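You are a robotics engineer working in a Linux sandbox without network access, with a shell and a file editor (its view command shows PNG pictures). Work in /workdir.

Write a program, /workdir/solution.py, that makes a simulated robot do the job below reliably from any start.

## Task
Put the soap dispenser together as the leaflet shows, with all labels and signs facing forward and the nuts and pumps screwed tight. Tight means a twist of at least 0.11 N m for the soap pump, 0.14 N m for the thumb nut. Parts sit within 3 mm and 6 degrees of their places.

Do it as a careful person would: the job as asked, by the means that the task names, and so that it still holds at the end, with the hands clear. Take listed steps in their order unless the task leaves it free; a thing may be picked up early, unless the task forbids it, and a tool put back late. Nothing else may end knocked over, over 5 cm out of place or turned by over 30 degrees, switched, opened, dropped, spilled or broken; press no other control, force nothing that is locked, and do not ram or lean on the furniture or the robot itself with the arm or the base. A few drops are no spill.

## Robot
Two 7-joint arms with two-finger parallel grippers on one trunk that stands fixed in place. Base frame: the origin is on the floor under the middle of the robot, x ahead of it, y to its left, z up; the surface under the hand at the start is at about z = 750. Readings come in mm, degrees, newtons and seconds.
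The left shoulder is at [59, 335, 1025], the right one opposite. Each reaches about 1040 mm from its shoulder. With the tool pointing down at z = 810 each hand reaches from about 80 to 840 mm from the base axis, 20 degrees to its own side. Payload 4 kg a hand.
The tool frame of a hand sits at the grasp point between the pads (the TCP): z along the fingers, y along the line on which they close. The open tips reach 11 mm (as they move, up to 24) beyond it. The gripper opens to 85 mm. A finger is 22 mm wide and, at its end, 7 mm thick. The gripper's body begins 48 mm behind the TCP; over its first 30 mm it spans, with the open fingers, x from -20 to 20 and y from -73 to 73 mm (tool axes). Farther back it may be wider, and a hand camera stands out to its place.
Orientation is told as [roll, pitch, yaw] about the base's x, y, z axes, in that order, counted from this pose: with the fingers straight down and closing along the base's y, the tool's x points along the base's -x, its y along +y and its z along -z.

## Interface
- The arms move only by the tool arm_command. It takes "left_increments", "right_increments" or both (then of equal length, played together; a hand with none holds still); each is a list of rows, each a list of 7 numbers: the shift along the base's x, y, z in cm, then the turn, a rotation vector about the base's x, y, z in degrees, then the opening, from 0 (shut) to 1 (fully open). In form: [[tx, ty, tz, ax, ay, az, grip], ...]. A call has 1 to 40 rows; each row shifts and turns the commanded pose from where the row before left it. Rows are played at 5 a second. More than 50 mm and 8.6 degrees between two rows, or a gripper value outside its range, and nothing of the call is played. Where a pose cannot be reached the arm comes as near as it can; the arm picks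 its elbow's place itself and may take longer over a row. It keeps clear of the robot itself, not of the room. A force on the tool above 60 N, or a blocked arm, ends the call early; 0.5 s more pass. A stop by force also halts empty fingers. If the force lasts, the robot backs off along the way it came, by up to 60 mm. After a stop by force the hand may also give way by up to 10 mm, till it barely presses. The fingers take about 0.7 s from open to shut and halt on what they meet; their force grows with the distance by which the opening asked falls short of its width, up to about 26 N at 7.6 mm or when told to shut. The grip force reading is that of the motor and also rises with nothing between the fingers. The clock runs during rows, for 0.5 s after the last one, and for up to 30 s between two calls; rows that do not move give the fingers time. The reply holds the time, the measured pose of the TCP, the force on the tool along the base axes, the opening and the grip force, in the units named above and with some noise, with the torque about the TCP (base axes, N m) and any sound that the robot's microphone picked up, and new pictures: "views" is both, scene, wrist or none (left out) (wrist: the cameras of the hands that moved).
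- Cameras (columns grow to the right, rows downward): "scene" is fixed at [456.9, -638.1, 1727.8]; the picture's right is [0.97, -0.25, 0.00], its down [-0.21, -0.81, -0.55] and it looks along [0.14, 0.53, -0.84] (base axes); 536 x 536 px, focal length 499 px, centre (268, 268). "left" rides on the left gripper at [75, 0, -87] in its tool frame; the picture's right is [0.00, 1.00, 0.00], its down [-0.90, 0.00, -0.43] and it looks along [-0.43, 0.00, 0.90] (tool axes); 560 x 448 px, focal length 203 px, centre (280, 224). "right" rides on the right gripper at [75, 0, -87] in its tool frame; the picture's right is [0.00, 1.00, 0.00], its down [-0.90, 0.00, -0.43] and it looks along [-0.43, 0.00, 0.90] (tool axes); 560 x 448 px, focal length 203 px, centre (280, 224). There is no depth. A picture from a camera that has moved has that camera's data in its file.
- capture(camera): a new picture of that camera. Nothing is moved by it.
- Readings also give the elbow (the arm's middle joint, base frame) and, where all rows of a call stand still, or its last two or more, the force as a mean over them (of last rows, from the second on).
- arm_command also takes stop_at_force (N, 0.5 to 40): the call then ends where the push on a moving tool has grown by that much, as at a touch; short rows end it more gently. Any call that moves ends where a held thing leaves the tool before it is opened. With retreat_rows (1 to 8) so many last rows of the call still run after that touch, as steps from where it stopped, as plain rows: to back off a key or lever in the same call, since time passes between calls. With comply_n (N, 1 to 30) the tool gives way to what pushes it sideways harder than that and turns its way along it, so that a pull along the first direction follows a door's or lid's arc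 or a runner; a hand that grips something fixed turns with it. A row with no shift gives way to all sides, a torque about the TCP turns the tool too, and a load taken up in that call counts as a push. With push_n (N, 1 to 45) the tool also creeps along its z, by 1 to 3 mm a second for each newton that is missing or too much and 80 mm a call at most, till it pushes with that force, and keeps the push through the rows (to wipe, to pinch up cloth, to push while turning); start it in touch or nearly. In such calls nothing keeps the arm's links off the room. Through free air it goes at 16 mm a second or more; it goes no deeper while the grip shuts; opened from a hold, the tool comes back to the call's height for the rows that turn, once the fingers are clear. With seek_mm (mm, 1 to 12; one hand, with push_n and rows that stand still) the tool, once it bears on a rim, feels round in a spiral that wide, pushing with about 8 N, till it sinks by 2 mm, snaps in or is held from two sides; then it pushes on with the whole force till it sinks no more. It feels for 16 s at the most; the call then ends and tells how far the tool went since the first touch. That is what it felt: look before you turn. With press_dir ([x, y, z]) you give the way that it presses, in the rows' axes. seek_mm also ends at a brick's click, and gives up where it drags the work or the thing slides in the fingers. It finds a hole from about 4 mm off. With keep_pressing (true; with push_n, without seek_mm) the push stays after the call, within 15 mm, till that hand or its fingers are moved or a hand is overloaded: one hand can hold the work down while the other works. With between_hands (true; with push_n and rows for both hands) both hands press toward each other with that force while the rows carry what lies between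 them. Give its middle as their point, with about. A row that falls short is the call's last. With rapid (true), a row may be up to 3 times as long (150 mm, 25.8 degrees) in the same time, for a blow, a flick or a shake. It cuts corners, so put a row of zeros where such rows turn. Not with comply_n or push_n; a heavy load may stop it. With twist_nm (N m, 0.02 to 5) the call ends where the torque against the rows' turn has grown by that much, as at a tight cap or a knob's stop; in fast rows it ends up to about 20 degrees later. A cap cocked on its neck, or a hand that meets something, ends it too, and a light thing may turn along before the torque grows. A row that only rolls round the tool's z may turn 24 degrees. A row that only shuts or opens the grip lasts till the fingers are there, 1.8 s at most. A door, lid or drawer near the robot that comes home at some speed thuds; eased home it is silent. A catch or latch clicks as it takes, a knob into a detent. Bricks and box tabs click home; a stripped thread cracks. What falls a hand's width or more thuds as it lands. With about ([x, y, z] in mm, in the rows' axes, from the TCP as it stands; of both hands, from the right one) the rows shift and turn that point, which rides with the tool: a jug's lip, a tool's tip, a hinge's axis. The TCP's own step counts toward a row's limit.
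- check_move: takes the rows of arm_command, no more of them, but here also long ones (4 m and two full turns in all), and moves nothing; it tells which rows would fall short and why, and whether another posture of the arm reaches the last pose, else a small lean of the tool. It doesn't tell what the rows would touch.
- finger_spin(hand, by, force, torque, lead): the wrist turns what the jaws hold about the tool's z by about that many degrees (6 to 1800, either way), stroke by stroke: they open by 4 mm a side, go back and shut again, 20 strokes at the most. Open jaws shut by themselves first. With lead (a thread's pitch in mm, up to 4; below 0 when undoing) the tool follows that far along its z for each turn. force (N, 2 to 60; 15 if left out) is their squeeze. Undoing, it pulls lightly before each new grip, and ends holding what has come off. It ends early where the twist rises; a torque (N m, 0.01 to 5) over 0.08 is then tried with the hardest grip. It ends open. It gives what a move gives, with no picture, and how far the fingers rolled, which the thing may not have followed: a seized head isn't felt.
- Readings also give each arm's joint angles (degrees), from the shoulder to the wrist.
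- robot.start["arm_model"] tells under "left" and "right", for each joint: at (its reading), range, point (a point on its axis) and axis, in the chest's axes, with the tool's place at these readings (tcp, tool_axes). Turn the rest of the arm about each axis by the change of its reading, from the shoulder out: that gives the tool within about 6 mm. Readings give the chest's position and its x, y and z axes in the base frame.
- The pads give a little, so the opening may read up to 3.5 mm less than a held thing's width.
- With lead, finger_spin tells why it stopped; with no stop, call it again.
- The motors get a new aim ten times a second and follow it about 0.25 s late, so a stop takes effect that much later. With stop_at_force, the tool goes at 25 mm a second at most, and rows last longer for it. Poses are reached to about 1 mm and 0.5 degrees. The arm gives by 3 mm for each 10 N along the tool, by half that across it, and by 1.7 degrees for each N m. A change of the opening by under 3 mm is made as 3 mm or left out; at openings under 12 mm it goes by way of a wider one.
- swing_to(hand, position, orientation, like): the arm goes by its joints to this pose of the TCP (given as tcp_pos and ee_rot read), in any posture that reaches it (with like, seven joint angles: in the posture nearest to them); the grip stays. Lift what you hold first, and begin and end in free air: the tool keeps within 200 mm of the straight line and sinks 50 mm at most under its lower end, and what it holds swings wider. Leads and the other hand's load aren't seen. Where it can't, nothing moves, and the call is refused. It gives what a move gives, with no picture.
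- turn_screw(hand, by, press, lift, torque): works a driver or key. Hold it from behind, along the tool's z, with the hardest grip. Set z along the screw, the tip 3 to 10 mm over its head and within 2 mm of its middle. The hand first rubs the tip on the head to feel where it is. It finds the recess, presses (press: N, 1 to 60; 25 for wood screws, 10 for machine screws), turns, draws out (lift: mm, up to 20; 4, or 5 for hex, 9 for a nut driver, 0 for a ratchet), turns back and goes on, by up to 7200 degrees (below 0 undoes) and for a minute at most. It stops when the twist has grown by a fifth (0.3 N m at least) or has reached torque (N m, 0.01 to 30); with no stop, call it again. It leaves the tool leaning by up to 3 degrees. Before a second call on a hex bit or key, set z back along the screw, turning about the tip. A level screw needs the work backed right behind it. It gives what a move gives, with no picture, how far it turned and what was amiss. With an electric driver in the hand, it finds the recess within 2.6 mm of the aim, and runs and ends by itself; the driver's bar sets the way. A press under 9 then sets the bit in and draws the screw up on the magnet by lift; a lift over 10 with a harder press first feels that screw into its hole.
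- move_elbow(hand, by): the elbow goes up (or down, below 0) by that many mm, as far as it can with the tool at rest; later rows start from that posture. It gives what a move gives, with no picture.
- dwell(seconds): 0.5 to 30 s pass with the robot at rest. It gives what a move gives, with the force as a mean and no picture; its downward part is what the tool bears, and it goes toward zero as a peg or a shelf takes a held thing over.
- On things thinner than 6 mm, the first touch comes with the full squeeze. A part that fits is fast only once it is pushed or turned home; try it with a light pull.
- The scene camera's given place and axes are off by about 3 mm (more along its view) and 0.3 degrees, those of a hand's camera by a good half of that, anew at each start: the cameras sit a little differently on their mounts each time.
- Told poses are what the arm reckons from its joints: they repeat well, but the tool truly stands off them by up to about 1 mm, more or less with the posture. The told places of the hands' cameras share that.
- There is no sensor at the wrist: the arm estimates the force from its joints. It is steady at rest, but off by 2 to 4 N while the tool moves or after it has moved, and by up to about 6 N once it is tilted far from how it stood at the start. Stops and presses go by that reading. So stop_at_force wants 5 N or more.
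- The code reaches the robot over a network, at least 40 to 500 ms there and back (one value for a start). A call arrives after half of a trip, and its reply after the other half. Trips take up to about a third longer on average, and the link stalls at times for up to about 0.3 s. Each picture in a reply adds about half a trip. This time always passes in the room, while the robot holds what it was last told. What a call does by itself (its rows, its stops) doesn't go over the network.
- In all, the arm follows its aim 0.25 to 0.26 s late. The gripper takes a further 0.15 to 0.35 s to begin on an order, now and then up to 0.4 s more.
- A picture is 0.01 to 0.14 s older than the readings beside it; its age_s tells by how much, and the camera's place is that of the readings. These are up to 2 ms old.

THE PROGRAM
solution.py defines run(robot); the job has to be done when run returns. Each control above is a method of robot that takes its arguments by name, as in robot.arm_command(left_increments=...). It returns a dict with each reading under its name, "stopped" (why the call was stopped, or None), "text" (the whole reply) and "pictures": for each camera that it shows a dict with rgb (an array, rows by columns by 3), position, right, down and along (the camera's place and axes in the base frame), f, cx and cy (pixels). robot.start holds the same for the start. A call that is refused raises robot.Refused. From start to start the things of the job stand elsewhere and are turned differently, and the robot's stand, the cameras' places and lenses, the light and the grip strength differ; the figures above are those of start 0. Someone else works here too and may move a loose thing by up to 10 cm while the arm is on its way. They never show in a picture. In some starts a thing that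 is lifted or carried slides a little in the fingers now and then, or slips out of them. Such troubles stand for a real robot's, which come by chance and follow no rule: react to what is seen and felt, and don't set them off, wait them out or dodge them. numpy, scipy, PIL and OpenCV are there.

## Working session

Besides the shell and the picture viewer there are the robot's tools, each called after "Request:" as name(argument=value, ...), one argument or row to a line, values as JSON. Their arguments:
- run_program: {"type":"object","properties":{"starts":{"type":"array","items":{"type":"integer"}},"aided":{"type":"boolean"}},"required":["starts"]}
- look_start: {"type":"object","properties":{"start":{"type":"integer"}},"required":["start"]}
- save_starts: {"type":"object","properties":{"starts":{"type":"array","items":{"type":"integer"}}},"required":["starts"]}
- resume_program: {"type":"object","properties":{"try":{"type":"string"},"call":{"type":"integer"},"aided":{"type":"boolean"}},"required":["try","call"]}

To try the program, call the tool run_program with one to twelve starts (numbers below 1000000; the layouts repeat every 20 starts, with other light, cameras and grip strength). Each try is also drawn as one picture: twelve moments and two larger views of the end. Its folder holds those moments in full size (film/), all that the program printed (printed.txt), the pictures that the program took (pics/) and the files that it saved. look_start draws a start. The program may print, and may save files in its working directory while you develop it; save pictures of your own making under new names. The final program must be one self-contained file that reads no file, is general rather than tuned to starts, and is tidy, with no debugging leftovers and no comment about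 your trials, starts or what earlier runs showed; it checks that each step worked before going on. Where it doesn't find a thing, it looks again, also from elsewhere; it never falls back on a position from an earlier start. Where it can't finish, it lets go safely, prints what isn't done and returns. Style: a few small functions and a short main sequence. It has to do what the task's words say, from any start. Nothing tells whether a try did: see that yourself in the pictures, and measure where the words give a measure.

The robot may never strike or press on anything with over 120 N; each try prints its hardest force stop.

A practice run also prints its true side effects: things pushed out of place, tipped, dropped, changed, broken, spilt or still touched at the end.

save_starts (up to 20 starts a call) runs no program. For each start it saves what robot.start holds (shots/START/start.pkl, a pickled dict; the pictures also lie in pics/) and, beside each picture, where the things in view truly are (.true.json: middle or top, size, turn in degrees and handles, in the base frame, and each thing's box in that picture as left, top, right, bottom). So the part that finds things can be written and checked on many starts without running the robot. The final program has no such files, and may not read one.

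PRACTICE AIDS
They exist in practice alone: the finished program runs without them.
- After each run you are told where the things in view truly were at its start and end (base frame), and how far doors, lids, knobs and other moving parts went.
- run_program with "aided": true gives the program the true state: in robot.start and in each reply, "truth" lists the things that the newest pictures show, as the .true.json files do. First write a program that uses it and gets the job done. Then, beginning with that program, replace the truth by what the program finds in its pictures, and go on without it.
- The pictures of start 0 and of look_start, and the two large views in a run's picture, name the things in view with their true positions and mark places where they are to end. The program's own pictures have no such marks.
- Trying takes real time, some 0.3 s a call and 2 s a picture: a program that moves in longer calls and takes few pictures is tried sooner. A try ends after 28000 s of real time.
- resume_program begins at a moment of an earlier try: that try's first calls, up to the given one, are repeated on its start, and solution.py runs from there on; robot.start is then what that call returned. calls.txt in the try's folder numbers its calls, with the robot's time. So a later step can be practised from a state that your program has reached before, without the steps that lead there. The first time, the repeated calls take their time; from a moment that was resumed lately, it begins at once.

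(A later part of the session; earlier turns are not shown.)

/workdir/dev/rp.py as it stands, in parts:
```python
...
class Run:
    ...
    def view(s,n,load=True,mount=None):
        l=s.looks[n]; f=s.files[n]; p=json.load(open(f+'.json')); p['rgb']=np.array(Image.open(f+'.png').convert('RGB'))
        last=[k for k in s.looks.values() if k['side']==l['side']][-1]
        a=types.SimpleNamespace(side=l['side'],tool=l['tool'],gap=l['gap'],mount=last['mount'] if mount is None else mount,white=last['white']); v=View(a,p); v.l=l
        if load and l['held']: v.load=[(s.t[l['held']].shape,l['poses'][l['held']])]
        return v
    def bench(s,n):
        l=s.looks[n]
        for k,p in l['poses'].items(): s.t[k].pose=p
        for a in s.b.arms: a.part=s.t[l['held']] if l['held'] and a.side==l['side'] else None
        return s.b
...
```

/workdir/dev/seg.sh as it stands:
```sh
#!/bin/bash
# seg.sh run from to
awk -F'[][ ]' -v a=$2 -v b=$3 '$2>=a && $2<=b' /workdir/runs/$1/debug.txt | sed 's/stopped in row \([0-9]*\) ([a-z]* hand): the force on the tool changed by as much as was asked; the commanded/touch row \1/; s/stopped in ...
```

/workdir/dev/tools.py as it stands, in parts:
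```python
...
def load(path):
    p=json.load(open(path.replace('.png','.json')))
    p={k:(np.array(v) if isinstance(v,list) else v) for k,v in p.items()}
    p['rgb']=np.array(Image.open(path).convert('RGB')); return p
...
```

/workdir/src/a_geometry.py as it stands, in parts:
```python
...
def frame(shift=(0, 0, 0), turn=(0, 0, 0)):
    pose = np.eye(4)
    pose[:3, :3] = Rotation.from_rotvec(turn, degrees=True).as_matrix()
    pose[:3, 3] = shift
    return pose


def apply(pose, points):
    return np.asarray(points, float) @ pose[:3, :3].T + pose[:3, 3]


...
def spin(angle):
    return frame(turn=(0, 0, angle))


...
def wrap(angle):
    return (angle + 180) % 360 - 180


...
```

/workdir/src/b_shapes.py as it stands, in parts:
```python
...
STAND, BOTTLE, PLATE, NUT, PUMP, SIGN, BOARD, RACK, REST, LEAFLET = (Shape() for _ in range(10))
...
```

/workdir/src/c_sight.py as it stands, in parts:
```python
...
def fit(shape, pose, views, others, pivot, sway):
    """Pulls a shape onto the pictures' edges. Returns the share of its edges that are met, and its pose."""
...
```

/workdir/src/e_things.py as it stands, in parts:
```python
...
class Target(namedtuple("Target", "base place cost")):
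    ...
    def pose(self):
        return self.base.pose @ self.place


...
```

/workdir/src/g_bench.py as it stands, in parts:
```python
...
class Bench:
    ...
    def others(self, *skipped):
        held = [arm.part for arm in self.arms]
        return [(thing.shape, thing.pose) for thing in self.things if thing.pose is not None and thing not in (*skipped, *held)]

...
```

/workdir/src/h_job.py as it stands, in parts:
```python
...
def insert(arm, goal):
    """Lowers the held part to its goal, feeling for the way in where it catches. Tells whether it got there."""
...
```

View /workdir/tmp/a.png

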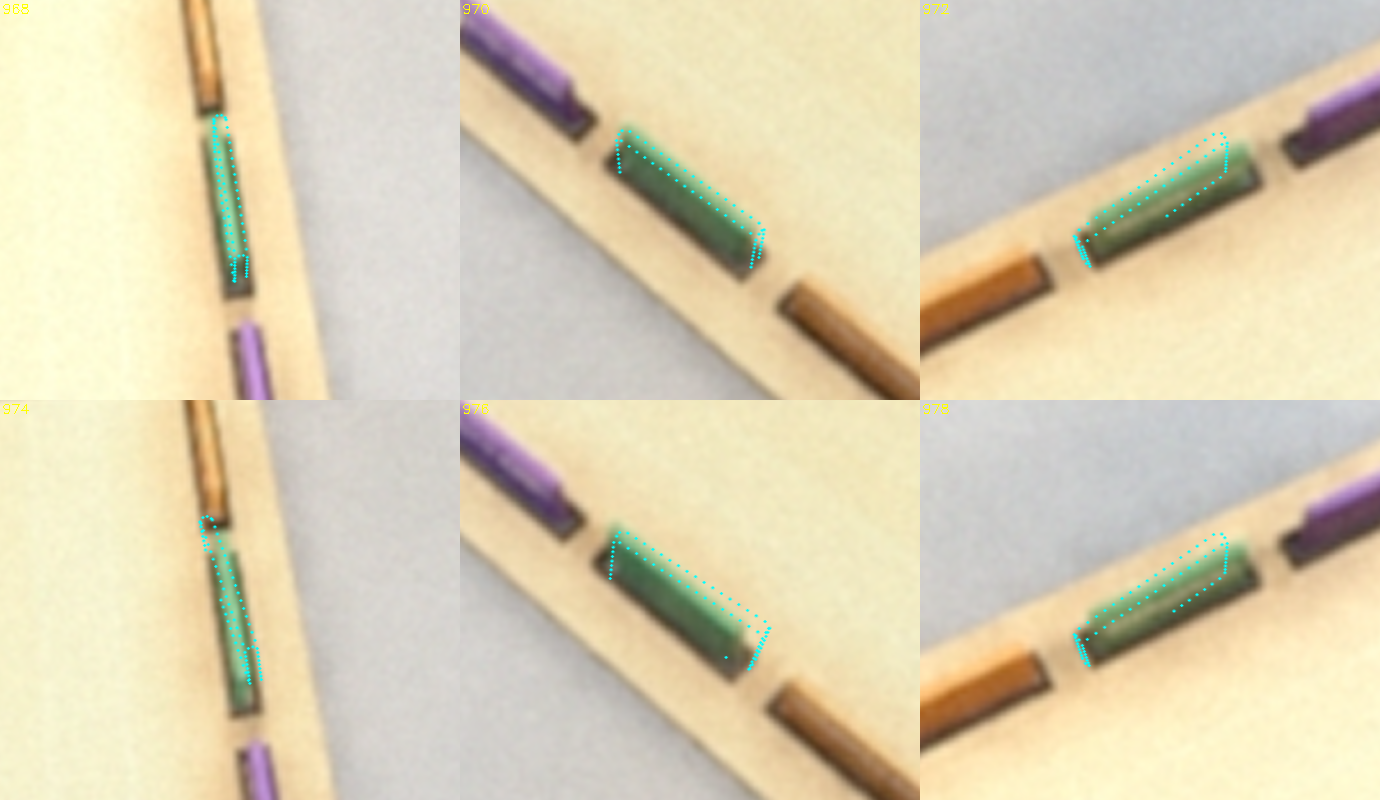

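```bash
cd /workdir && a=$(grep "===== left thumb" runs/021_start7/debug.txt | sed 's/\[\([0-9]*\).*/\1/'); dev/seg.sh 021_start7 $a 9999 175 | grep -v "touch row\|find refill\|find pump board\|find leaflet\|sign\|pump" | cut -c1-150 | head -120
```

```text
[190 551s]  look r 334.3,-43.4,975.9 lean 0,-0 yaw -21 roll 100/104
[190 551s]   find stand 2 v True q 0.70/0.70 n1 407.6,-62.7,748.3 y95.4 t0.1 ERR [ 1.7  0.2 -1.2] y-1 T0 0.1s
[190 551s]   find lock plate 2 v True q 0.79/0.79 n1 390.8,-63.8,868.1 y95.6 t0.6 ERR [ 0.8 -0.7  0.1] y180 T0 0.1s
[190 551s] IN_PLACE lock plate True [0.7 0.9 1.8] [-0.5  0.5  0.2] 
[190 551s] ===== done lock plate True
[190 551s] ===== left thumb nut
[192 560s]  look r 391.6,-526.3,976.0 lean 0,-0 yaw 67 roll -74/-90
[194 567s]  look r 398.3,-413.9,976.7 lean -0,0 yaw -73 roll 118/112
[194 567s]   find left thumb nut 2 v True q 0.89/0.89 n1 413.1,-470.4,758.2 y0.4 t0.0 ERR [-0.9 -0.4  0.2] y-156 T0 0.1s
[194 567s]   orient left thumb nut True 88/0 88/0 83/-8 67/-3 65/-2 67/-3 51/0 67/-2 70/-3 67/-2 72/0 58/0 78/0 58/0 68/-1 413.1,-470.4,758.2 y0.6 t0.
[194 567s] IN_PLACE left thumb nut False [-281.3   17.  -115.8] [ -0.1  -0.  -94.9] 
[194 567s] PLAN left thumb nut right grip [  0.   -0.   26.8   0.    0.  150. ] to stand -125.0,16.0,132.5 y-45.0 t0.0 rolls -25 -12 1.7s
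[197 577s]  look r 412.8,-469.5,972.9 lean 0,-0 yaw 151 roll -5/-16
[197 577s]   find left thumb nut 1 v True q 0.82/0.82 n1 413.1,-470.0,758.2 y0.2 t0.0 ERR [-0.9 -0.   0.2] y-156 T0 0.0s
[200 587s]  look r 412.9,-470.0,808.5 lean 0,-0 yaw 150 roll -1/-23
[200 587s]   find left thumb nut 2 v True q 0.83/0.83 n1 413.4,-469.7,758.7 y-0.6 t0.0 ERR [-0.6  0.3  0.7] y-157 T0 0.0s
[203 592s]  picked left thumb nut r 413.2,-469.1,792.3 lean -0,0 yaw 149 roll -2/-27 gap 21.6
[206 597s]  look r 402.5,-188.5,976.6 lean -0,-0 yaw -160 roll -5/-11 held ERR [ 0.2 -0.4  0. ] y-157 T1
[206 597s]   find stand 1 v True q 0.70/0.70 n1 406.8,-62.5,748.3 y95.6 t0.1 ERR [ 0.9  0.4 -1.2] y-0 T0 0.1s
[209 602s]  look r 402.3,-188.8,919.7 lean -0,-0 yaw -160 roll -6/-13 held ERR [-0.  -0.7  0.1] y-157 T1
[209 602s]   find stand 2 v True q 0.71/0.71 n1 406.6,-62.6,748.3 y95.7 t0.1 ERR [ 0.7  0.3 -1.2] y-0 T0 0.1s
[209 602s] OFFSET [ 2.1 -1.3  0. ]
[209 602s]  insert goal 404.7,-190.1,907.3 aim err [-0.2 -0.1 -0.4] [ 0.1 -0.1 -0.3]
[211 616s]    > r stopped in row 2 (right hand): it sank and bears again, or is held from two sides; the commanded pos the right tool went since the f
[212 617s]  inserted True [-1.8  1.3 -0.1] [-0.2  0.4  0.1]
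[212 617s]  let go r 402.9,-188.8,907.2 lean -0,0 yaw -159 roll -7/-13 -125.2,15.9,132.4 y-44.9 t0.5
[217 626s]  look r 417.5,-247.6,975.0 lean 0,-0 yaw 104 roll -87/-98
[219 633s]  look r 355.5,-153.2,975.6 lean -0,-0 yaw -37 roll 105/103
[219 633s]   find stand 2 v True q 0.74/0.74 n1 406.6,-63.0,748.3 y95.5 t0.1 ERR [ 0.7 -0.  -1.2] y-0 T0 0.1s
[219 633s]   find left thumb nut 2 v True q 0.70/0.70 n1 402.9,-189.2,881.8 y50.8 t0.5 ERR [-0.  -0.2 -0.2] y-163 T0 0.1s
[219 633s]   orient left thumb nut True 70/0 71/0 62/-5 48/-4 49/-6 53/-7 39/6 45/0 46/-5 53/-7 48/-7 52/-5 44/0 47/0 56/0 402.9,-189.2,881.9 y51.1 t0
[219 633s] IN_PLACE left thumb nut True [-0.2  0.   7.7] [  0.3   0.3 -44.5] left 2757
[219 633s] SCREW left thumb nut
[222 640s]  look r 403.4,-189.1,973.0 lean -0,0 yaw -144 roll 11/5
[222 640s]   find left thumb nut 1 v False q 0.39/0.39 n7 402.9,-189.2,881.9 y51.1 t0.5 ERR [-0.  -0.2 -0.1] y-163 T0 0.2s
[222 640s] TROUBLE the left thumb nut is not where it was @ home_in<approach<screw<advance<persist<run
[224 645s]  look r 417.6,-247.8,974.8 lean 0,-0 yaw 103 roll -87/-99
[226 653s]  look r 356.7,-153.3,974.0 lean 0,-0 yaw -37 roll 106/104
[226 653s]   find stand 2 v True q 0.72/0.72 n1 407.0,-63.0,748.3 y95.4 t0.1 ERR [ 1.1 -0.  -1.2] y-1 T0 0.1s
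[226 653s]   find left thumb nut 2 v True q 0.70/0.70 n1 403.1,-189.2,882.1 y51.6 t0.5 ERR [ 0.1 -0.2  0.1] y-162 T0 0.1s
[226 653s]   orient left thumb nut True 70/0 69/0 60/-6 48/-4 50/-7 53/-7 50/-6 40/0 45/-5 50/-7 51/-7 51/-5 55/0 53/0 52/0 403.1,-189.2,882.1 y52.1 t
[226 653s] IN_PLACE left thumb nut True [-0.2  0.   7.8] [  0.3   0.3 -43.3] left 2823
[226 653s] SCREW left thumb nut
[229 660s]  look r 403.2,-189.0,972.9 lean 0,0 yaw -143 roll 13/6
[229 660s]   find left thumb nut 1 v True q 0.72/0.72 n1 403.5,-189.0,882.4 y52.2 t0.5 ERR [0.5 0.  0.4] y-162 T0 0.0s
[232 664s]  look r 403.2,-188.7,933.8 lean -0,0 yaw -143 roll 12/5
[232 664s]   find left thumb nut 2 v True q 0.70/0.70 n1 403.5,-188.8,882.9 y52.2 t0.5 ERR [0.6 0.2 0.9] y-162 T0 0.0s
[320 860s]  let go r 404.0,-189.2,900.9 lean 0,-0 yaw -146 roll 8/1 None
[322 863s]  screwed r 403.5,-188.7,925.5 lean 0,-0 yaw -146 roll 9/2
[325 869s]  look r 417.6,-248.2,973.8 lean 0,-0 yaw 104 roll -86/-98
[327 876s]  look r 355.6,-152.8,973.5 lean 0,0 yaw -36 roll 106/104
[327 876s]   find stand 2 v True q 0.75/0.75 n1 406.9,-62.5,748.3 y95.6 t0.1 ERR [ 0.9  0.4 -1.2] y1 T0 0.1s
[327 876s]   find left thumb nut 2 v True q 0.64/0.64 n1 403.1,-189.8,876.1 y109.0 t5.7 ERR [ 0.3 -1.1  0.1] y-82 T0 0.1s
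[327 876s]   orient left thumb nut True 65/0 65/0 62/-6 56/-3 46/-6 53/-7 47/-6 39/0 48/-5 56/-7 50/-7 59/-6 48/0 54/0 50/0 403.1,-189.8,876.2 y108.8 
[327 876s] IN_PLACE left thumb nut True [-1.3  0.2  1.9] [ 2.9  5.  13.1] left 692
[327 876s] SCREW left thumb nut
[330 883s]  look r 405.3,-187.7,973.1 lean -5,2 yaw -146 roll 4/-2
[330 883s]   find left thumb nut 1 v True q 0.69/0.69 n1 403.0,-190.1,876.0 y109.3 t5.7 ERR [ 0.2 -1.4 -0. ] y-82 T0 0.0s
[333 888s]  look r 404.2,-187.2,930.5 lean -5,2 yaw -146 roll 3/-3
[333 888s]   find left thumb nut 2 v True q 0.68/0.68 n1 402.8,-190.1,875.7 y110.8 t5.7 ERR [ 0.  -1.4 -0.3] y-80 T0 0.0s
[367 961s]  let go r 404.2,-187.6,899.9 lean -0,-0 yaw -87 roll 50/59 None
[369 963s]  screwed r 404.2,-188.0,925.3 lean -0,-0 yaw -87 roll 52/60
[372 971s]  look r 417.1,-247.2,974.1 lean -0,0 yaw 104 roll -91/-98
[374 978s]  look r 355.5,-152.6,973.8 lean 0,-0 yaw -36 roll 96/103
[374 978s]   find stand 2 v True q 0.73/0.73 n1 406.9,-62.6,748.3 y95.5 t0.1 ERR [ 1.   0.4 -1.2] y0 T0 0.1s
[374 978s]   find left thumb nut 2 v True q 0.49/0.49 n7 403.4,-189.0,875.7 y137.2 t0.1 ERR [ 0.4 -1.  -0.3] y-48 T0 0.3s
[374 978s]   orient left thumb nut False 49/0 48/0 54/-5 50/-4 43/-6 49/-7 45/-6 40/-0 49/-5 56/-7 44/-7 0/-4 40/0 47/0 48/0 403.4,-189.1,875.9 y137.4
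[376 984s]  look r 453.9,-154.3,974.3 lean 0,-0 yaw -146 roll 1/2
[376 984s]   find stand 3 v True q 0.75/0.75 n1 406.9,-62.9,748.3 y95.6 t0.1 ERR [ 1.   0.1 -1.2] y1 T0 0.2s
[376 984s]   find left thumb nut 3 v True q 0.60/0.60 n1 403.1,-189.3,876.0 y138.3 t1.8 ERR [ 0.3 -1.2 -0. ] y-47 T0 0.1s
[376 984s]   orient left thumb nut True 59/0 57/0 56/-7 46/-5 44/-7 46/-7 40/-1 41/0 45/-5 47/-7 41/-6 0/5 42/-6 49/-7 46/-6 403.1,-189.2,876.0 y138.5
[376 984s] IN_PLACE left thumb nut True [-0.3  0.1  1.7] [ 1.7  0.2 43. ] left 619
[376 984s] SCREW left thumb nut
[379 989s]  look r 404.7,-188.5,972.1 lean -1,1 yaw -146 roll 4/2
[379 989s]   find left thumb nut 1 v True q 0.65/0.65 n1 403.2,-189.0,876.4 y138.4 t1.8 ERR [ 0.4 -0.8  0.3] y-47 T0 0.0s
[382 994s]  look r 404.1,-188.3,928.2 lean -1,1 yaw -147 roll 2/1
[382 994s]   find left thumb nut 2 v True q 0.75/0.75 n1 403.5,-188.8,877.1 y139.1 t1.8 ERR [ 0.6 -0.6  1.1] y-46 T0 0.0s
[410 1055s]  let go r 402.9,-187.8,902.1 lean 0,-0 yaw 114 roll -44/-99 None
[412 1058s]  screwed r 403.7,-188.2,925.4 lean 0,-0 yaw 114 roll -46/-98
[417 1070s]  look r 417.1,-246.8,975.0 lean -0,0 yaw 104 roll -92/-98
[419 1077s]  look r 355.7,-154.5,974.6 lean 0,-0 yaw -36 roll 96/104
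[419 1077s]   find stand 2 v True q 0.72/0.72 n1 407.2,-62.8,748.3 y95.5 t0.1 ERR [ 0.3  0.2 -1.2] y-0 T0 0.1s
[419 1077s]   find left thumb nut 2 v True q 0.55/0.55 n1 403.6,-189.1,876.0 y-120.1 t0.1 ERR [-0.3 -1.1  0. ] y57 T0 0.1s
[419 1077s]   orient left thumb nut False 60/0 56/0 53/-9 48/-3 42/-6 48/-7 35/-6 43/0 45/-5 54/-7 44/-7 41/-4 39/0 53/0 48/0 403.6,-189.1,876.2 y-119
[421 1082s]  look r 454.0,-156.8,974.9 lean 0,-0 yaw -146 roll 0/2
[421 1082s]   find stand 3 v True q 0.74/0.74 n1 407.3,-62.9,748.3 y95.6 t0.1 ERR [ 0.3  0.1 -1.2] y-0 T0 0.2s
[421 1082s]   find left thumb nut 3 v True q 0.57/0.57 n1 403.8,-189.1,876.0 y-119.0 t0.1 ERR [-0.2 -1.1  0. ] y58 T0 0.1s
[421 1082s]   orient left thumb nut False 58/0 59/0 56/-9 44/-4 41/-7 47/-7 40/-6 51/0 44/-5 46/-7 43/-7 41/-4 38/-6 52/-7 48/-6 403.7,-189.1,876.0 y-
[423 1087s]  look r 410.6,-130.4,960.7 lean 0,0 yaw -96 roll 40/46
[423 1087s]   find stand 4 v True q 0.71/0.71 n1 407.2,-62.9,748.3 y95.6 t0.1 ERR [ 0.3  0.1 -1.2] y-0 T0 0.2s
[423 1087s]   find left thumb nut 4 v True q 0.56/0.56 n1 403.7,-189.1,875.9 y-117.5 t0.1 ERR [-0.3 -1.1 -0.1] y60 T0 0.1s
[423 1087s]   orient left thumb nut True 61/0 59/0 59/-9 51/-8 39/-8 44/-7 36/-5 49/-1 47/-5 55/-7 42/-7 42/-4 41/-6 48/-7 46/-8 403.8,-189.1,875.9 y-
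[423 1087s] IN_PLACE left thumb nut True [-0.2 -0.2  1.7] [  0.   -0.  147.9] left 614
[423 1087s] SCREW left thumb nut
[427 1094s]  look r 403.9,-189.3,972.6 lean 0,0 yaw -147 roll 4/3
[427 1094s]   find left thumb nut 1 v True q 0.72/0.72 n1 404.1,-189.1,876.6 y-116.4 t0.1 ERR [ 0.1 -1.1  0.6] y61 T0 0.0s
[430 1099s]  look r 404.0,-189.5,927.5 lean 0,0 yaw -147 roll 1/2
[430 1099s]   find left thumb nut 2 v True q 0.78/0.78 n1 404.3,-188.8,877.4 y-115.4 t0.1 ERR [ 0.3 -0.8  1.4] y62 T0 0.0s
[458 1160s]  let go r 402.5,-187.7,902.4 lean -0,-0 yaw 119 roll -38/-94 None
[460 1163s]  screwed r 404.3,-188.6,925.6 lean -0,-0 yaw 119 roll -40/-93
[465 1174s]  look r 417.2,-247.7,975.0 lean 0,0 yaw 104 roll -91/-98
[467 1181s]  look r 355.2,-152.1,975.2 lean -0,0 yaw -36 roll 95/104
[467 1181s]   find stand 2 v True q 0.74/0.74 n1 407.3,-62.6,748.3 y95.5 t0.1 ERR [ 0.3  0.4 -1.2] y-1 T0 0.1s
[467 1181s]   find left thumb nut 2 v True q 0.50/0.50 n7 403.4,-188.9,875.4 y-10.6 t0.1 ERR [-0.6 -0.9 -0.6] y167 T0 0.3s
[467 1181s]   orient left thumb nut False 54/0 58/0 54/-3 51/-3 48/-6 51/-7 46/-6 45/0 49/-5 54/-7 47/-6 46/-5 47/0 55/0 49/0 403.6,-189.1,875.9 y0.3 
[469 1187s]  look r 453.2,-155.8,975.0 lean -0,-0 yaw -146 roll 0/2
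[469 1187s]   find stand 3 v True q 0.75/0.75 n1 407.2,-62.9,748.3 y95.6 t0.1 ERR [ 0.3  0.1 -1.2] y-0 T0 0.2s
[469 1187s]   find left thumb nut 3 v True q 0.61/0.61 n1 403.6,-189.1,876.0 y1.0 t0.0 ERR [-0.4 -1.1 -0. ] y179 T0 0.1s
[469 1187s]   orient left thumb nut True 58/0 59/0 58/-6 45/-5 48/-7 50/-7 43/-6 43/-0 49/-5 47/-7 42/-6 42/3 44/-6 53/-7 50/-6 403.6,-189.0,876.0 y0.
[469 1187s] IN_PLACE left thumb nut True [-0.1  0.   1.8] [ -0.1  -0.  -95.1] left 635
[469 1187s] SCREW left thumb nut
[472 1192s]  look r 403.9,-189.3,972.9 lean -0,0 yaw -149 roll 1/-0
[472 1192s]   find left thumb nut 1 v True q 0.61/0.61 n1 403.7,-189.0,876.6 y0.1 t0.0 ERR [-0.3 -1.   0.6] y178 T0 0.0s
[475 1197s]  look r 403.5,-188.7,928.2 lean -0,0 yaw -150 roll -2/-2
[475 1197s]   find left thumb nut 2 v True q 0.70/0.70 n1 403.9,-188.8,876.8 y0.6 t0.0 ERR [-0.1 -0.8  0.8] y179 T0 0.0s
[509 1267s]  let go r 403.5,-189.0,901.0 lean -0,-0 yaw -35 roll 64/112 None
[511 1269s]  screwed r 403.5,-189.1,925.9 lean 0,-0 yaw -35 roll 66/113
[516 1284s]  look r 418.0,-248.5,975.1 lean 0,0 yaw 104 roll -85/-98
[518 1292s]  look r 356.4,-154.4,975.3 lean -0,-0 yaw -36 roll 108/104
[518 1292s]   find stand 2 v True q 0.73/0.73 n1 406.8,-62.6,748.3 y95.5 t0.1 ERR [-0.1  0.3 -1.2] y-1 T0 0.1s
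```

```bash
cd /workdir && cat > tmp/q.py <<'EOF'
import sys; sys.path.insert(0,'/workdir/dev')
from off import *
for n in range(20,40):
    log=pickle.load(open(f'/workdir/data/{n}.pkl','rb'))
    T={}
    for tag,r in log:
        for t in r.get('truth',[]): T.setdefault(t['name'],t)
    if n==20:
        for t in T.values(): print({k:v for k,v in t.items() if k not in('box','boxes')})
    print(n,[(k[:8],T[k]['centre'][2]) for k in ('dispenser stand','refill board','pump board','lock plate') if k in T], log[0][1].get('chest position'))
EOF
python3 tmp/q.py; grep -h "find stand" runs/02*/debug.txt | awk '{print $10}' | awk -F, '{print $3}' | sort | uniq -c | sort -k2 | head -40
```

```text
{'name': 'dispenser stand', 'centre': [540.0, -50.0, 817.0], 'size': [290.0, 100.0, 135.0], 'yaw': -131.0, 'tilt': 0, 'foot_top_z': [750.0, 885.0]}
{'name': 'shampoo refill', 'centre': [605.0, 151.0, 825.0], 'size': [48.0, 48.0, 135.0], 'yaw': -177.0, 'tilt': 0, 'foot_top_z': [758.0, 893.0]}
{'name': 'shampoo sign', 'centre': [530.0, 220.0, 772.0], 'size': [52.0, 4.0, 28.0], 'yaw': -90.0, 'tilt': 0, 'foot_top_z': [758.0, 786.0]}
{'name': 'conditioner refill', 'centre': [645.0, 298.0, 825.0], 'size': [48.0, 48.0, 135.0], 'yaw': -95.0, 'tilt': 0, 'foot_top_z': [758.0, 893.0]}
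{'name': 'conditioner sign', 'centre': [530.0, 148.0, 772.0], 'size': [52.0, 4.0, 28.0], 'yaw': -90.0, 'tilt': 0, 'foot_top_z': [758.0, 786.0]}
{'name': 'body wash refill', 'centre': [665.0, 220.0, 825.0], 'size': [48.0, 48.0, 135.0], 'yaw': -87.0, 'tilt': 0, 'foot_top_z': [758.0, 893.0]}
{'name': 'body wash sign', 'centre': [530.0, 292.0, 772.0], 'size': [52.0, 4.0, 28.0], 'yaw': -90.0, 'tilt': 0, 'foot_top_z': [758.0, 786.0]}
{'name': 'lock plate', 'centre': [720.0, -95.0, 774.0], 'size': [280.0, 44.0, 8.0], 'yaw': -90.0, 'tilt': 0, 'foot_top_z': [770.0, 778.0]}
{'name': 'soap pump', 'centre': [640.0, -319.0, 842.0], 'size': [32.0, 48.0, 144.0], 'yaw': -90.0, 'tilt': 0, 'foot_top_z': [770.0, 914.0]}
{'name': 'thumb nut', 'centre': [700.0, -515.0, 761.0], 'size': [22.0, 22.0, 15.0], 'yaw': 26.0, 'tilt': 86, 'foot_top_z': [746.0, 776.0]}
{'name': 'refill board', 'centre': [605.0, 220.0, 758.0], 'size': [230.0, 200.0, 16.0], 'yaw': -90.0, 'tilt': 0, 'foot_top_z': [750.0, 766.0]}
{'name': 'plate rest', 'centre': [720.0, -95.0, 760.0], 'size': [260.0, 65.0, 20.0], 'yaw': -90.0, 'tilt': 0, 'foot_top_z': [750.0, 770.0]}
{'name': 'pump board', 'centre': [608.0, -389.0, 809.0], 'size': [220.0, 200.0, 118.0], 'yaw': -90.0, 'tilt': 0, 'foot_top_z': [750.0, 868.0]}
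{'name': 'dispenser leaflet', 'centre': [920.0, -139.0, 883.0], 'size': [420.0, 193.0, 265.0], 'yaw': -82.0, 'tilt': 0, 'foot_top_z': [750.0, 1015.0]}
{'name': 'hand brush', 'centre': [940.0, -830.0, 819.0], 'size': [284.0, 36.0, 78.0], 'yaw': 160.0, 'tilt': 0, 'foot_top_z': [780.0, 858.0], 'handles': [[1020.0, -859.0, 843.0]]}
{'name': 'duster', 'centre': [1069.0, -458.0, 769.0], 'corners': [[994.0, -568.0, 752.0], [1042.0, -566.0, 760.0], [1147.0, -440.0, 752.0], [1074.0, -384.0, 766.0]], 'top_z': 807.0, 'own_corners': [[1147.0, -440.0, 752.0], [1053.0, -482.0, 752.0], [994.0, -568.0, 752.0], [1128.0, -406.0, 755.0]], 'lies_open': 0.29}
20 [('dispense', 817.0), ('refill b', 758.0), ('pump boa', 809.0), ('lock pla', 774.0)] [0.0, 0.1, 1024.7]
21 [('dispense', 817.0), ('refill b', 758.0), ('pump boa', 809.0), ('lock pla', 774.0)] [0.2, 0.0, 1024.9]
22 [('dispense', 817.0), ('refill b', 758.0), ('pump boa', 809.0), ('lock pla', 774.0)] [0.1, 0.1, 1024.7]
23 [('dispense', 817.0), ('refill b', 758.0), ('pump boa', 809.0), ('lock pla', 774.0)] [0.0, 0.1, 1024.7]
24 [('dispense', 817.0), ('refill b', 758.0), ('pump boa', 809.0), ('lock pla', 774.0)] [0.0, -0.1, 1024.9]
25 [('dispense', 817.0), ('refill b', 758.0), ('pump boa', 809.0), ('lock pla', 774.0)] [0.0, 0.0, 1024.8]
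26 [('dispense', 817.0), ('refill b', 758.0), ('pump boa', 809.0), ('lock pla', 774.0)] [-0.1, 0.0, 1024.8]
27 [('dispense', 817.0), ('refill b', 758.0), ('pump boa', 809.0), ('lock pla', 774.0)] [0.1, 0.1, 1024.7]
28 [('dispense', 817.0), ('refill b', 758.0), ('pump boa', 809.0), ('lock pla', 774.0)] [-0.0, 0.0, 1024.9]
29 [('dispense', 817.0), ('refill b', 758.0), ('pump boa', 809.0), ('lock pla', 774.0)] [0.1, 0.1, 1024.8]
30 [('dispense', 817.0), ('refill b', 758.0), ('pump boa', 809.0), ('lock pla', 774.0)] [-0.0, 0.1, 1024.7]
31 [('dispense', 817.0), ('refill b', 758.0), ('pump boa', 809.0), ('lock pla', 774.0)] [0.0, 0.0, 1024.8]
32 [('dispense', 817.0), ('refill b', 758.0), ('pump boa', 809.0), ('lock pla', 774.0)] [0.0, -0.1, 1025.0]
33 [('dispense', 817.0), ('refill b', 758.0), ('pump boa', 809.0), ('lock pla', 774.0)] [-0.0, 0.1, 1024.8]
34 [('dispense', 817.0), ('refill b', 758.0), ('pump boa', 809.0), ('lock pla', 774.0)] [-0.0, 0.0, 1024.8]
35 [('dispense', 817.0), ('refill b', 758.0), ('pump boa', 809.0), ('lock pla', 774.0)] [0.1, 0.0, 1024.8]
36 [('dispense', 817.0), ('refill b', 758.0), ('pump boa', 809.0), ('lock pla', 774.0)] [-0.1, -0.0, 1024.5]
37 [('dispense', 817.0), ('refill b', 758.0), ('pump boa', 809.0), ('lock pla', 774.0)] [0.1, -0.1, 1024.8]
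38 [('dispense', 817.0), ('refill b', 758.0), ('pump boa', 809.0), ('lock pla', 774.0)] [0.1, 0.1, 1025.0]
39 [('dispense', 817.0), ('refill b', 758.0), ('pump boa', 809.0), ('lock pla', 774.0)] [0.0, -0.0, 1024.9]
    655 
```

```bash
cd /workdir && cat > tmp/q.py <<'EOF'
import sys; sys.path.insert(0,'/workdir/dev')
from rp import *
import os, copy
for run in ('020_start0','020_start1','020_start13','020_start3','020_start5','020_start7','021_start1','021_start8','021_start9','021_start10','021_start2'):
    R=Run(run); N=[n for n in R.looks if n in R.files]
    row=[]
    for side in ('left','right'):
        ns_=[n for n in N if R.looks[n]['side']==side]
        cal=[n for n in ns_ if abs(R.looks[n]['tool'][2,3]-975)<3][:3]
        for name,sel in (('ov',ns_[:3]),('cal',cal)):
            V=[R.view(n) for n in sel]; b=R.bench(N[16]); s=b.stand
            q,p=fit(STAND,s.pose,V,b.others(s),s.pose,(6,6,6,.001,.001,6))
            row.append('%s %s z%.1f'%(side[0],name,p[2,3]))
            if name=='cal':
              for lab,lo,hi in (('base',11,11.8),('slot',13,21),('sock',25,35),('post',36,140)):
                sh=copy.copy(STAND); e=STAND.edges; sh.edges=e[(e[:,2]>lo)&(e[:,2]<hi)]
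                q,p2=fit(sh,p,V,b.others(s),s.pose,(6,6,6,.001,.001,6)); row.append('%s %.1f'%(lab,p2[2,3]))
    print(run,'%.1f'%s.pose[2,3],' '.join(row),flush=True)
EOF
OMP_NUM_THREADS=1 python3 tmp/q.py
```

```text
020_start0 749.4 l ov z749.3 l cal z749.3 base 748.7 slot 749.0 sock 749.5 post 749.6 r ov z749.6 r cal z749.0 base 749.0 slot 749.1 sock 744.7 post 749.9
020_start1 749.2 l ov z749.0 l cal z749.2 base 749.2 slot 743.1 sock 748.9 post 749.3 r ov z748.0 r cal z749.0 base 749.0 slot 742.7 sock 748.8 post 749.5
020_start13 748.2 l ov z748.5 l cal z748.3 base 746.2 slot 745.8 sock 746.5 post 749.4 r ov z748.8 r cal z749.1 base 749.1 slot 747.3 sock 746.5 post 750.1
020_start3 748.7 l ov z748.7 l cal z748.6 base 747.9 slot 747.2 sock 748.0 post 749.8 r ov z747.9 r cal z748.8 base 747.9 slot 748.4 sock 748.3 post 749.7
020_start5 749.7 l ov z748.8 l cal z749.6 base 748.6 slot 747.6 sock 748.5 post 749.4 r ov z749.8 r cal z749.5 base 748.9 slot 749.1 sock 748.7 post 749.3
020_start7 748.3 l ov z749.1 l cal z748.2 base 748.1 slot 742.5 sock 747.6 post 749.2 r ov z749.0 r cal z747.2 base 745.9 slot 741.2 sock 747.8 post 747.6
021_start1 749.3 l ov z748.7 l cal z749.3 base 749.3 slot 743.5 sock 749.1 post 749.5 r ov z747.4 r cal z749.0 base 749.2 slot 743.4 sock 748.9 post 749.7
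021_start8 748.7 l ov z748.8 l cal z748.7 base 749.5 slot 743.6 sock 748.1 post 750.2 r ov z747.6 r cal z749.1 base 749.3 slot 743.3 sock 749.0 post 749.3
021_start9 748.1 l ov z749.3 l cal z748.1 base 748.5 slot 741.9 sock 746.8 post 749.7 r ov z747.4 r cal z747.9 base 747.1 slot 743.2 sock 748.0 post 748.4
021_start10 749.6 l ov z749.1 l cal z749.6 base 749.4 slot 744.0 sock 746.6 post 750.2 r ov z749.1 r cal z749.8 base 749.2 slot 749.3 sock 749.0 post 749.7
021_start2 749.7 l ov z749.9 l cal z749.7 base 747.6 slot 749.3 sock 749.5 post 749.7 r ov z748.7 r cal z749.5 base 749.1 slot 747.1 sock 747.8 post 749.7
```

```bash
cd /workdir && cat > tmp/q.py <<'EOF'
import sys; sys.path.insert(0,'/workdir/dev')
from rp import *
for run,a,b in (('021_start7',232,460),('021_start1',0,0)):
    R=Run(run); C=R.calls
    for i in range(2,len(C)-2):
        n,name,side,r=C[i]
        if not (a<=n<=b or b==0): continue
        g=lambda k:C[i+k][3].get(side+'_finger_gap',0)
        yaw=lambda k:C[i+k][3][side+'_ee_rot'][2]
        try:
          if abs(g(0)-g(-1))<.6 and g(1)>g(0)+5 and abs(wrap(yaw(0)-yaw(-1)))>8 and g(0)<35:
            tz=[C[i+k][3][side+'_ft_torque'][2] for k in (-1,0,1)]
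            print(run,n,side[0],'gap %.1f turn %.0f'%(g(0),wrap(yaw(0)-yaw(-1))%360-360),'z %.1f'%r[side+'_tcp_pos'][2],'tz',tz,'d %.2f'%(tz[1]-tz[2]),'dyaw %.1f'%wrap(yaw(1)-yaw(0)),'j7 %.1f'%(C[i+1][3][side+'_joint angles'][6]-r[side+'_joint angles'][6]),r[side+'_grip_force'])
        except KeyError: pass
EOF
OMP_NUM_THREADS=1 python3 tmp/q.py
```

```text
021_start7 235 r gap 22.1 turn -119 z 902.1 tz [-0.06, -0.07, -0.18] d 0.11 dyaw 0.5 j7 0.3 26.2
021_start7 241 r gap 21.6 turn -230 z 900.6 tz [-0.14, -0.04, -0.05] d 0.01 dyaw -0.3 j7 -0.3 25.8
021_start7 247 r gap 21.6 turn -230 z 900.7 tz [-0.05, -0.15, -0.14] d -0.01 dyaw 0.1 j7 0.0 25.2
021_start7 253 r gap 21.6 turn -230 z 900.5 tz [-0.06, -0.13, -0.14] d 0.01 dyaw 0.0 j7 0.0 25.7
021_start7 259 r gap 21.6 turn -230 z 900.3 tz [-0.05, -0.16, -0.2] d 0.04 dyaw -0.4 j7 -0.3 25.5
021_start7 265 r gap 21.6 turn -230 z 900.5 tz [-0.16, -0.16, -0.14] d -0.02 dyaw -0.3 j7 -0.2 25.6
021_start7 271 r gap 21.6 turn -230 z 900.4 tz [-0.22, -0.09, -0.12] d 0.03 dyaw -0.2 j7 -0.2 26.2
021_start7 277 r gap 21.6 turn -230 z 900.7 tz [-0.12, -0.11, -0.14] d 0.03 dyaw -0.4 j7 -0.4 25.5
021_start7 283 r gap 21.6 turn -231 z 900.3 tz [-0.18, -0.1, 0.07] d -0.17 dyaw 0.1 j7 0.1 25.2
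021_start7 289 r gap 21.6 turn -230 z 900.5 tz [-0.11, 0.02, 0.04] d -0.02 dyaw -0.1 j7 -0.2 25.8
021_start7 295 r gap 21.6 turn -230 z 901.9 tz [-0.14, -0.06, -0.09] d 0.03 dyaw -0.5 j7 -0.5 26.3
021_start7 301 r gap 21.6 turn -231 z 901.3 tz [-0.21, -0.15, -0.21] d 0.06 dyaw -0.2 j7 -0.2 25.9
021_start7 307 r gap 21.6 turn -229 z 903.3 tz [0.0, -0.11, -0.15] d 0.04 dyaw -0.2 j7 -0.3 26.0
021_start7 313 r gap 21.6 turn -231 z 902.5 tz [-0.14, 0.02, -0.1] d 0.12 dyaw -0.2 j7 -0.3 25.8
021_start7 319 r gap 21.6 turn -114 z 900.0 tz [-0.07, -0.25, -0.16] d -0.09 dyaw -0.1 j7 -0.1 25.3
021_start7 336 r gap 22.1 turn -116 z 902.4 tz [-0.22, -0.04, -0.12] d 0.08 dyaw 0.0 j7 0.1 25.8
021_start7 342 r gap 22.1 turn -230 z 902.5 tz [0.03, 0.07, -0.05] d 0.12 dyaw 0.2 j7 0.1 25.8
021_start7 348 r gap 22.1 turn -230 z 902.1 tz [-0.15, -0.02, -0.11] d 0.09 dyaw 0.2 j7 0.1 26.0
021_start7 354 r gap 22.1 turn -231 z 901.3 tz [-0.02, 0.04, 0.04] d 0.00 dyaw -0.2 j7 -0.1 25.5
021_start7 360 r gap 22.1 turn -230 z 900.9 tz [-0.14, 0.11, 0.02] d 0.09 dyaw -0.2 j7 -0.3 25.5
021_start7 366 r gap 22.1 turn -55 z 899.9 tz [-0.17, 0.01, -0.11] d 0.12 dyaw -0.1 j7 -0.5 25.7
021_start7 385 r gap 22.1 turn -115 z 902.0 tz [-0.15, 0.08, -0.07] d 0.15 dyaw -0.2 j7 -0.2 26.4
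021_start7 391 r gap 22.1 turn -231 z 902.2 tz [0.05, 0.04, -0.2] d 0.24 dyaw -0.1 j7 -0.3 26.0
021_start7 397 r gap 22.1 turn -230 z 901.6 tz [0.04, 0.12, -0.11] d 0.23 dyaw -0.1 j7 -0.2 25.9
021_start7 403 r gap 22.1 turn -230 z 902.6 tz [0.01, 0.09, -0.04] d 0.13 dyaw -0.1 j7 -0.3 25.8
021_start7 409 r gap 21.6 turn -214 z 902.1 tz [-0.08, 0.12, -0.03] d 0.15 dyaw -0.2 j7 -0.2 25.8
021_start7 433 r gap 22.1 turn -116 z 901.7 tz [0.08, 0.16, -0.03] d 0.19 dyaw 0.0 j7 0.2 25.1
021_start7 439 r gap 22.1 turn -230 z 902.5 tz [-0.08, 0.12, -0.06] d 0.18 dyaw -0.3 j7 -0.4 26.5
021_start7 445 r gap 22.1 turn -230 z 903.4 tz [-0.06, 0.19, 0.04] d 0.15 dyaw -0.2 j7 -0.2 25.6
021_start7 451 r gap 22.1 turn -230 z 902.5 tz [0.08, 0.04, -0.17] d 0.21 dyaw -0.1 j7 -0.4 25.5
021_start7 457 r gap 21.6 turn -209 z 902.3 tz [-0.05, -0.01, -0.1] d 0.09 dyaw 0.1 j7 0.0 25.6
021_start1 209 r gap 21.6 turn -122 z 903.1 tz [0.05, 0.1, 0.1] d 0.00 dyaw 0.0 j7 0.1 34.1
021_start1 215 r gap 21.6 turn -230 z 902.7 tz [0.01, -0.04, -0.04] d 0.00 dyaw -0.2 j7 -0.2 34.5
021_start1 221 r gap 21.6 turn -231 z 901.8 tz [-0.05, 0.07, -0.03] d 0.10 dyaw -0.4 j7 -0.3 35.3
021_start1 227 r gap 21.6 turn -230 z 902.5 tz [-0.16, -0.06, -0.05] d -0.01 dyaw -0.1 j7 0.0 34.5
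021_start1 233 r gap 21.6 turn -230 z 901.9 tz [0.07, 0.17, 0.16] d 0.01 dyaw 0.0 j7 0.0 34.7
021_start1 239 r gap 21.6 turn -230 z 902.4 tz [-0.14, 0.07, 0.05] d 0.02 dyaw -0.5 j7 -0.5 34.9
021_start1 245 r gap 22.1 turn -230 z 902.5 tz [0.04, -0.12, -0.15] d 0.03 dyaw -0.2 j7 -0.1 34.8
021_start1 251 r gap 22.1 turn -231 z 902.7 tz [0.06, 0.03, 0.0] d 0.03 dyaw 0.0 j7 0.0 35.1
021_start1 257 r gap 21.6 turn -230 z 903.1 tz [0.03, 0.06, 0.04] d 0.02 dyaw 0.1 j7 0.0 34.7
021_start1 263 r gap 21.6 turn -230 z 903.1 tz [-0.01, 0.1, 0.01] d 0.09 dyaw 0.0 j7 0.0 35.0
021_start1 269 r gap 21.6 turn -230 z 904.1 tz [-0.09, 0.16, 0.06] d 0.10 dyaw -0.3 j7 -0.2 34.5
021_start1 275 r gap 21.6 turn -231 z 904.5 tz [-0.03, 0.19, 0.14] d 0.05 dyaw -0.3 j7 -0.2 34.9
021_start1 281 r gap 22.1 turn -226 z 903.3 tz [0.15, -0.08, -0.16] d 0.08 dyaw 0.0 j7 0.0 34.4
021_start1 355 l gap 21.6 turn -120 z 903.0 tz [-0.05, -0.09, -0.14] d 0.05 dyaw 0.0 j7 0.0 34.7
021_start1 361 l gap 21.6 turn -230 z 902.5 tz [-0.04, -0.03, -0.04] d 0.01 dyaw 0.0 j7 -0.1 35.0
021_start1 367 l gap 21.6 turn -230 z 902.0 tz [-0.06, -0.14, -0.12] d -0.02 dyaw 0.1 j7 -0.1 34.5
021_start1 373 l gap 21.6 turn -231 z 901.4 tz [-0.21, -0.03, -0.06] d 0.03 dyaw 0.5 j7 -0.4 34.4
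021_start1 379 l gap 21.6 turn -230 z 902.2 tz [-0.19, -0.06, -0.03] d -0.03 dyaw 0.1 j7 0.0 35.0
021_start1 385 l gap 21.6 turn -230 z 901.7 tz [-0.19, -0.14, -0.18] d 0.04 dyaw 0.0 j7 0.3 35.0
021_start1 391 l gap 21.6 turn -230 z 902.4 tz [-0.2, -0.12, -0.16] d 0.04 dyaw 0.1 j7 -0.1 35.2
021_start1 397 l gap 22.1 turn -231 z 902.3 tz [-0.29, -0.1, -0.04] d -0.06 dyaw 0.5 j7 -0.5 35.3
021_start1 403 l gap 22.1 turn -230 z 902.0 tz [-0.03, -0.14, -0.16] d 0.02 dyaw 0.0 j7 0.2 34.8
021_start1 409 l gap 21.6 turn -230 z 902.1 tz [-0.02, -0.2, -0.02] d -0.18 dyaw 0.0 j7 -0.1 35.0
021_start1 415 l gap 21.6 turn -230 z 902.8 tz [-0.3, -0.22, -0.3] d 0.08 dyaw -0.1 j7 0.1 34.6
021_start1 421 l gap 21.6 turn -110 z 901.5 tz [-0.41, -0.14, -0.25] d 0.11 dyaw 0.0 j7 0.0 34.9
021_start1 471 r gap 31.9 turn -66 z 908.1 tz [0.06, -0.07, 0.01] d -0.08 dyaw 0.1 j7 0.1 33.8
021_start1 477 r gap 31.9 turn -180 z 906.3 tz [0.15, 0.01, -0.01] d 0.02 dyaw 0.0 j7 0.0 34.7
021_start1 483 r gap 31.9 turn -180 z 906.5 tz [0.21, 0.01, 0.03] d -0.02 dyaw 0.1 j7 0.1 34.9
021_start1 489 r gap 31.9 turn -180 z 907.1 tz [0.19, -0.08, 0.0] d -0.08 dyaw 0.1 j7 0.1 34.8
021_start1 495 r gap 31.9 turn -148 z 906.4 tz [0.03, 0.39, 0.11] d 0.28 dyaw -0.5 j7 -0.4 34.3
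021_start1 543 r gap 31.9 turn -53 z 908.9 tz [-0.05, -0.01, -0.02] d 0.01 dyaw 0.1 j7 0.1 34.4
021_start1 549 r gap 31.9 turn -180 z 907.3 tz [0.08, 0.12, 0.1] d 0.02 dyaw 0.1 j7 0.0 34.7
021_start1 555 r gap 31.9 turn -180 z 906.7 tz [-0.02, -0.35, -0.33] d -0.02 dyaw 0.0 j7 0.1 35.0
021_start1 561 r gap 31.9 turn -180 z 906.8 tz [0.03, -0.06, -0.03] d -0.03 dyaw 0.0 j7 0.1 34.8
021_start1 567 r gap 31.9 turn -162 z 907.5 tz [0.02, 0.23, -0.06] d 0.29 dyaw 0.0 j7 0.0 34.8
021_start1 613 r gap 31.9 turn -48 z 907.2 tz [0.16, 0.03, 0.04] d -0.01 dyaw 0.1 j7 0.0 35.1
021_start1 619 r gap 31.9 turn -180 z 906.3 tz [0.25, -0.16, -0.08] d -0.08 dyaw 0.1 j7 0.3 35.8
021_start1 625 r gap 31.9 turn -180 z 906.2 tz [0.37, -0.1, -0.08] d -0.02 dyaw 0.0 j7 0.1 35.3
021_start1 631 r gap 31.9 turn -180 z 906.8 tz [0.15, 0.12, 0.17] d -0.05 dyaw 0.1 j7 0.1 34.9
021_start1 637 r gap 31.9 turn -166 z 906.9 tz [-0.06, 0.27, -0.04] d 0.31 dyaw -0.5 j7 -0.2 35.0
```

```bash
cd /workdir && cat > tmp/q.py <<'EOF'
import sys; sys.path.insert(0,'/workdir/dev')
from rp import *
import os
for run in sorted(os.listdir('runs')):
    if not os.path.exists(f'runs/{run}/looks.pkl'): continue
    d=pickle.load(open(f'runs/{run}/looks.pkl','rb')); H={}
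    gf=max(c[3].get(c[2]+'_grip_force',0) for c in d['calls']) if d.get('calls') else 0
    for l in d['looks']:
        st=[t for t in l['truth'] if 'stand' in t['name']]
        if not st: continue
        S=frame(st[0]['centre'])@spin(st[0]['yaw'])
        for t in l['truth']:
            if ('nut' in t['name'] and 880<t['centre'][2]<892) or ('soap pump' in t['name'] and 853<t['centre'][2]<863):
                p=apply(inv(S),t['centre'])
                if abs(p[1]-16)>12: continue
                k=(t['name'][:6],round(p[0]/62)); v=(t['centre'][2],round(wrap(t['yaw']-st[0]['yaw'])))
                if not H.get(k) or H[k][-1][1]!=v: H.setdefault(k,[]).append((l['n'],v))
    print(run,'grip',gf)
    for k,v in H.items(): print('   ',k,' '.join('%d:%d/%d'%(n,*x) for n,x in v))
EOF
OMP_NUM_THREADS=1 python3 tmp/q.py
```

```text
018_start0 grip 26.4
019_start0 grip 26.4
    ('thumb ', -2) 196:889/-23 328:883/-31
020_start0 grip 26.5
    ('thumb ', -2) 181:889/-69 249:883/-73
    ('thumb ', 2) 356:889/20 387:888/-139 444:884/-147 477:883/15
    ('soap p', -1) 507:862/0 553:856/35
020_start1 grip 35.8
    ('thumb ', -2) 222:889/84 248:889/-78 284:887/22 305:887/-81 326:886/-118 349:886/-159 370:886/166 416:883/76 439:883/82
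020_start13 grip 44.6
    ('thumb ', -2) 201:889/-55 237:887/41 282:887/-2 386:887/-1
    ('thumb ', 2) 340:889/-92 386:886/-147 429:883/-100
    ('soap p', -1) 457:861/3 499:857/-142
    ('soap p', 0) 565:861/-2 609:855/-1
020_start3 grip 36.5
    ('thumb ', -2) 211:889/-121 257:887/-107 304:885/-73 325:885/-139 353:885/67 386:884/170
    ('thumb ', 2) 421:889/81 446:889/22 506:887/117
    ('soap p', -1) 546:861/-6 588:857/-158 614:855/-5
020_start5 grip 28.6
    ('thumb ', -2) 191:889/172 230:888/136 346:888/137 378:888/136
    ('thumb ', 2) 265:889/-164 303:887/-172 346:884/-62 378:884/1 404:883/-166
    ('soap p', -1) 444:861/-1 484:856/63
020_start7 grip 26.7
021_start1 grip 35.8
    ('thumb ', -2) 198:889/103 289:883/93
    ('thumb ', 2) 338:889/126 427:883/117
    ('soap p', -1) 461:861/0 503:855/-1
    ('soap p', 0) 533:861/-1 575:855/-2
    ('soap p', 1) 603:861/0 645:855/-2
021_start10 grip 36.4
021_start2 grip 40.2
021_start7 grip 26.5
    ('thumb ', -2) 217:889/118 325:883/96 372:883/90 417:883/87 465:883/86 516:883/85
021_start8 grip 26.6
    ('thumb ', -2) 245:889/94 350:883/79 391:883/73 436:883/72 479:883/70 524:883/69 650:883/68
    ('thumb ', 2) 557:889/-99 650:883/-105 756:883/-104
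    ('soap p', -1) 684:861/0 726:855/-2
    ('soap p', 0) 756:861/-1 798:855/-2
    ('soap p', 1) 828:861/0 870:855/-1
021_start9 grip 22.5
    ('thumb ', -2) 232:889/-45 321:883/-49 549:883/-48 611:883/-49
    ('thumb ', 2) 350:889/-96 523:883/-103 549:891/-102 611:891/-103
```

```bash
cd /workdir && sed -n 318,326p runs/021_start9/calls.txt | cut -c1-200; dev/seg.sh 021_start9 312 324 170; grep -n "finger_spin" -A1 runs/020_start0/debug.txt | cut -c1-330 | head -20
```

```text
318 805.3 s arm_command
319 806.5 s arm_command
320 810.9 s arm_command
321 811.6 s arm_command
322 818.0 s arm_command
323 818.8 s arm_command
324 826.5 s arm_command
325 827.2 s arm_command
326 833.6 s arm_command
[316 803s]  let go r 413.3,-215.7,902.2 lean -0,0 yaw -120 roll 30/31 None
[318 805s]  screwed r 412.9,-215.7,926.8 lean -0,0 yaw -120 roll 31/32
[321 812s]  look r 423.2,-274.8,974.3 lean 0,0 yaw 99 roll -89/-98
[323 819s]  look r 367.4,-176.9,974.5 lean -0,0 yaw -41 roll 101/103
[323 819s]   find stand 2 v True q 0.78/0.78 n1 487.0,-114.2,748.1 y60.9 t0.1 ERR [ 0.1 -1.1 -1.4] y-0 T0 0.1s
[323 819s]   find left thumb nut 2 v True q 0.74/0.74 n1 412.3,-215.9,875.1 y-154.8 t0.1 ERR [-0.6 -0.9 -0.9] y-167 T0 0.1s
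[323 819s]   orient left thumb nut True 74/0 74/0 65/0 58/-4 55/-6 59/-4 44/-6 50/0 52/-5 54/-7 58/-6 56/-3 45/0 56/0 54/0 412.4,-215.9,875.1 y-154.8 t0.1 ERR [-0.6 -0.9 
[323 819s] IN_PLACE left thumb nut True [-0.3 -0.   0.8] [  0.    0.  144.3] left 293
[323 819s] ===== done left thumb nut True
[323 819s] ===== right thumb nut
```

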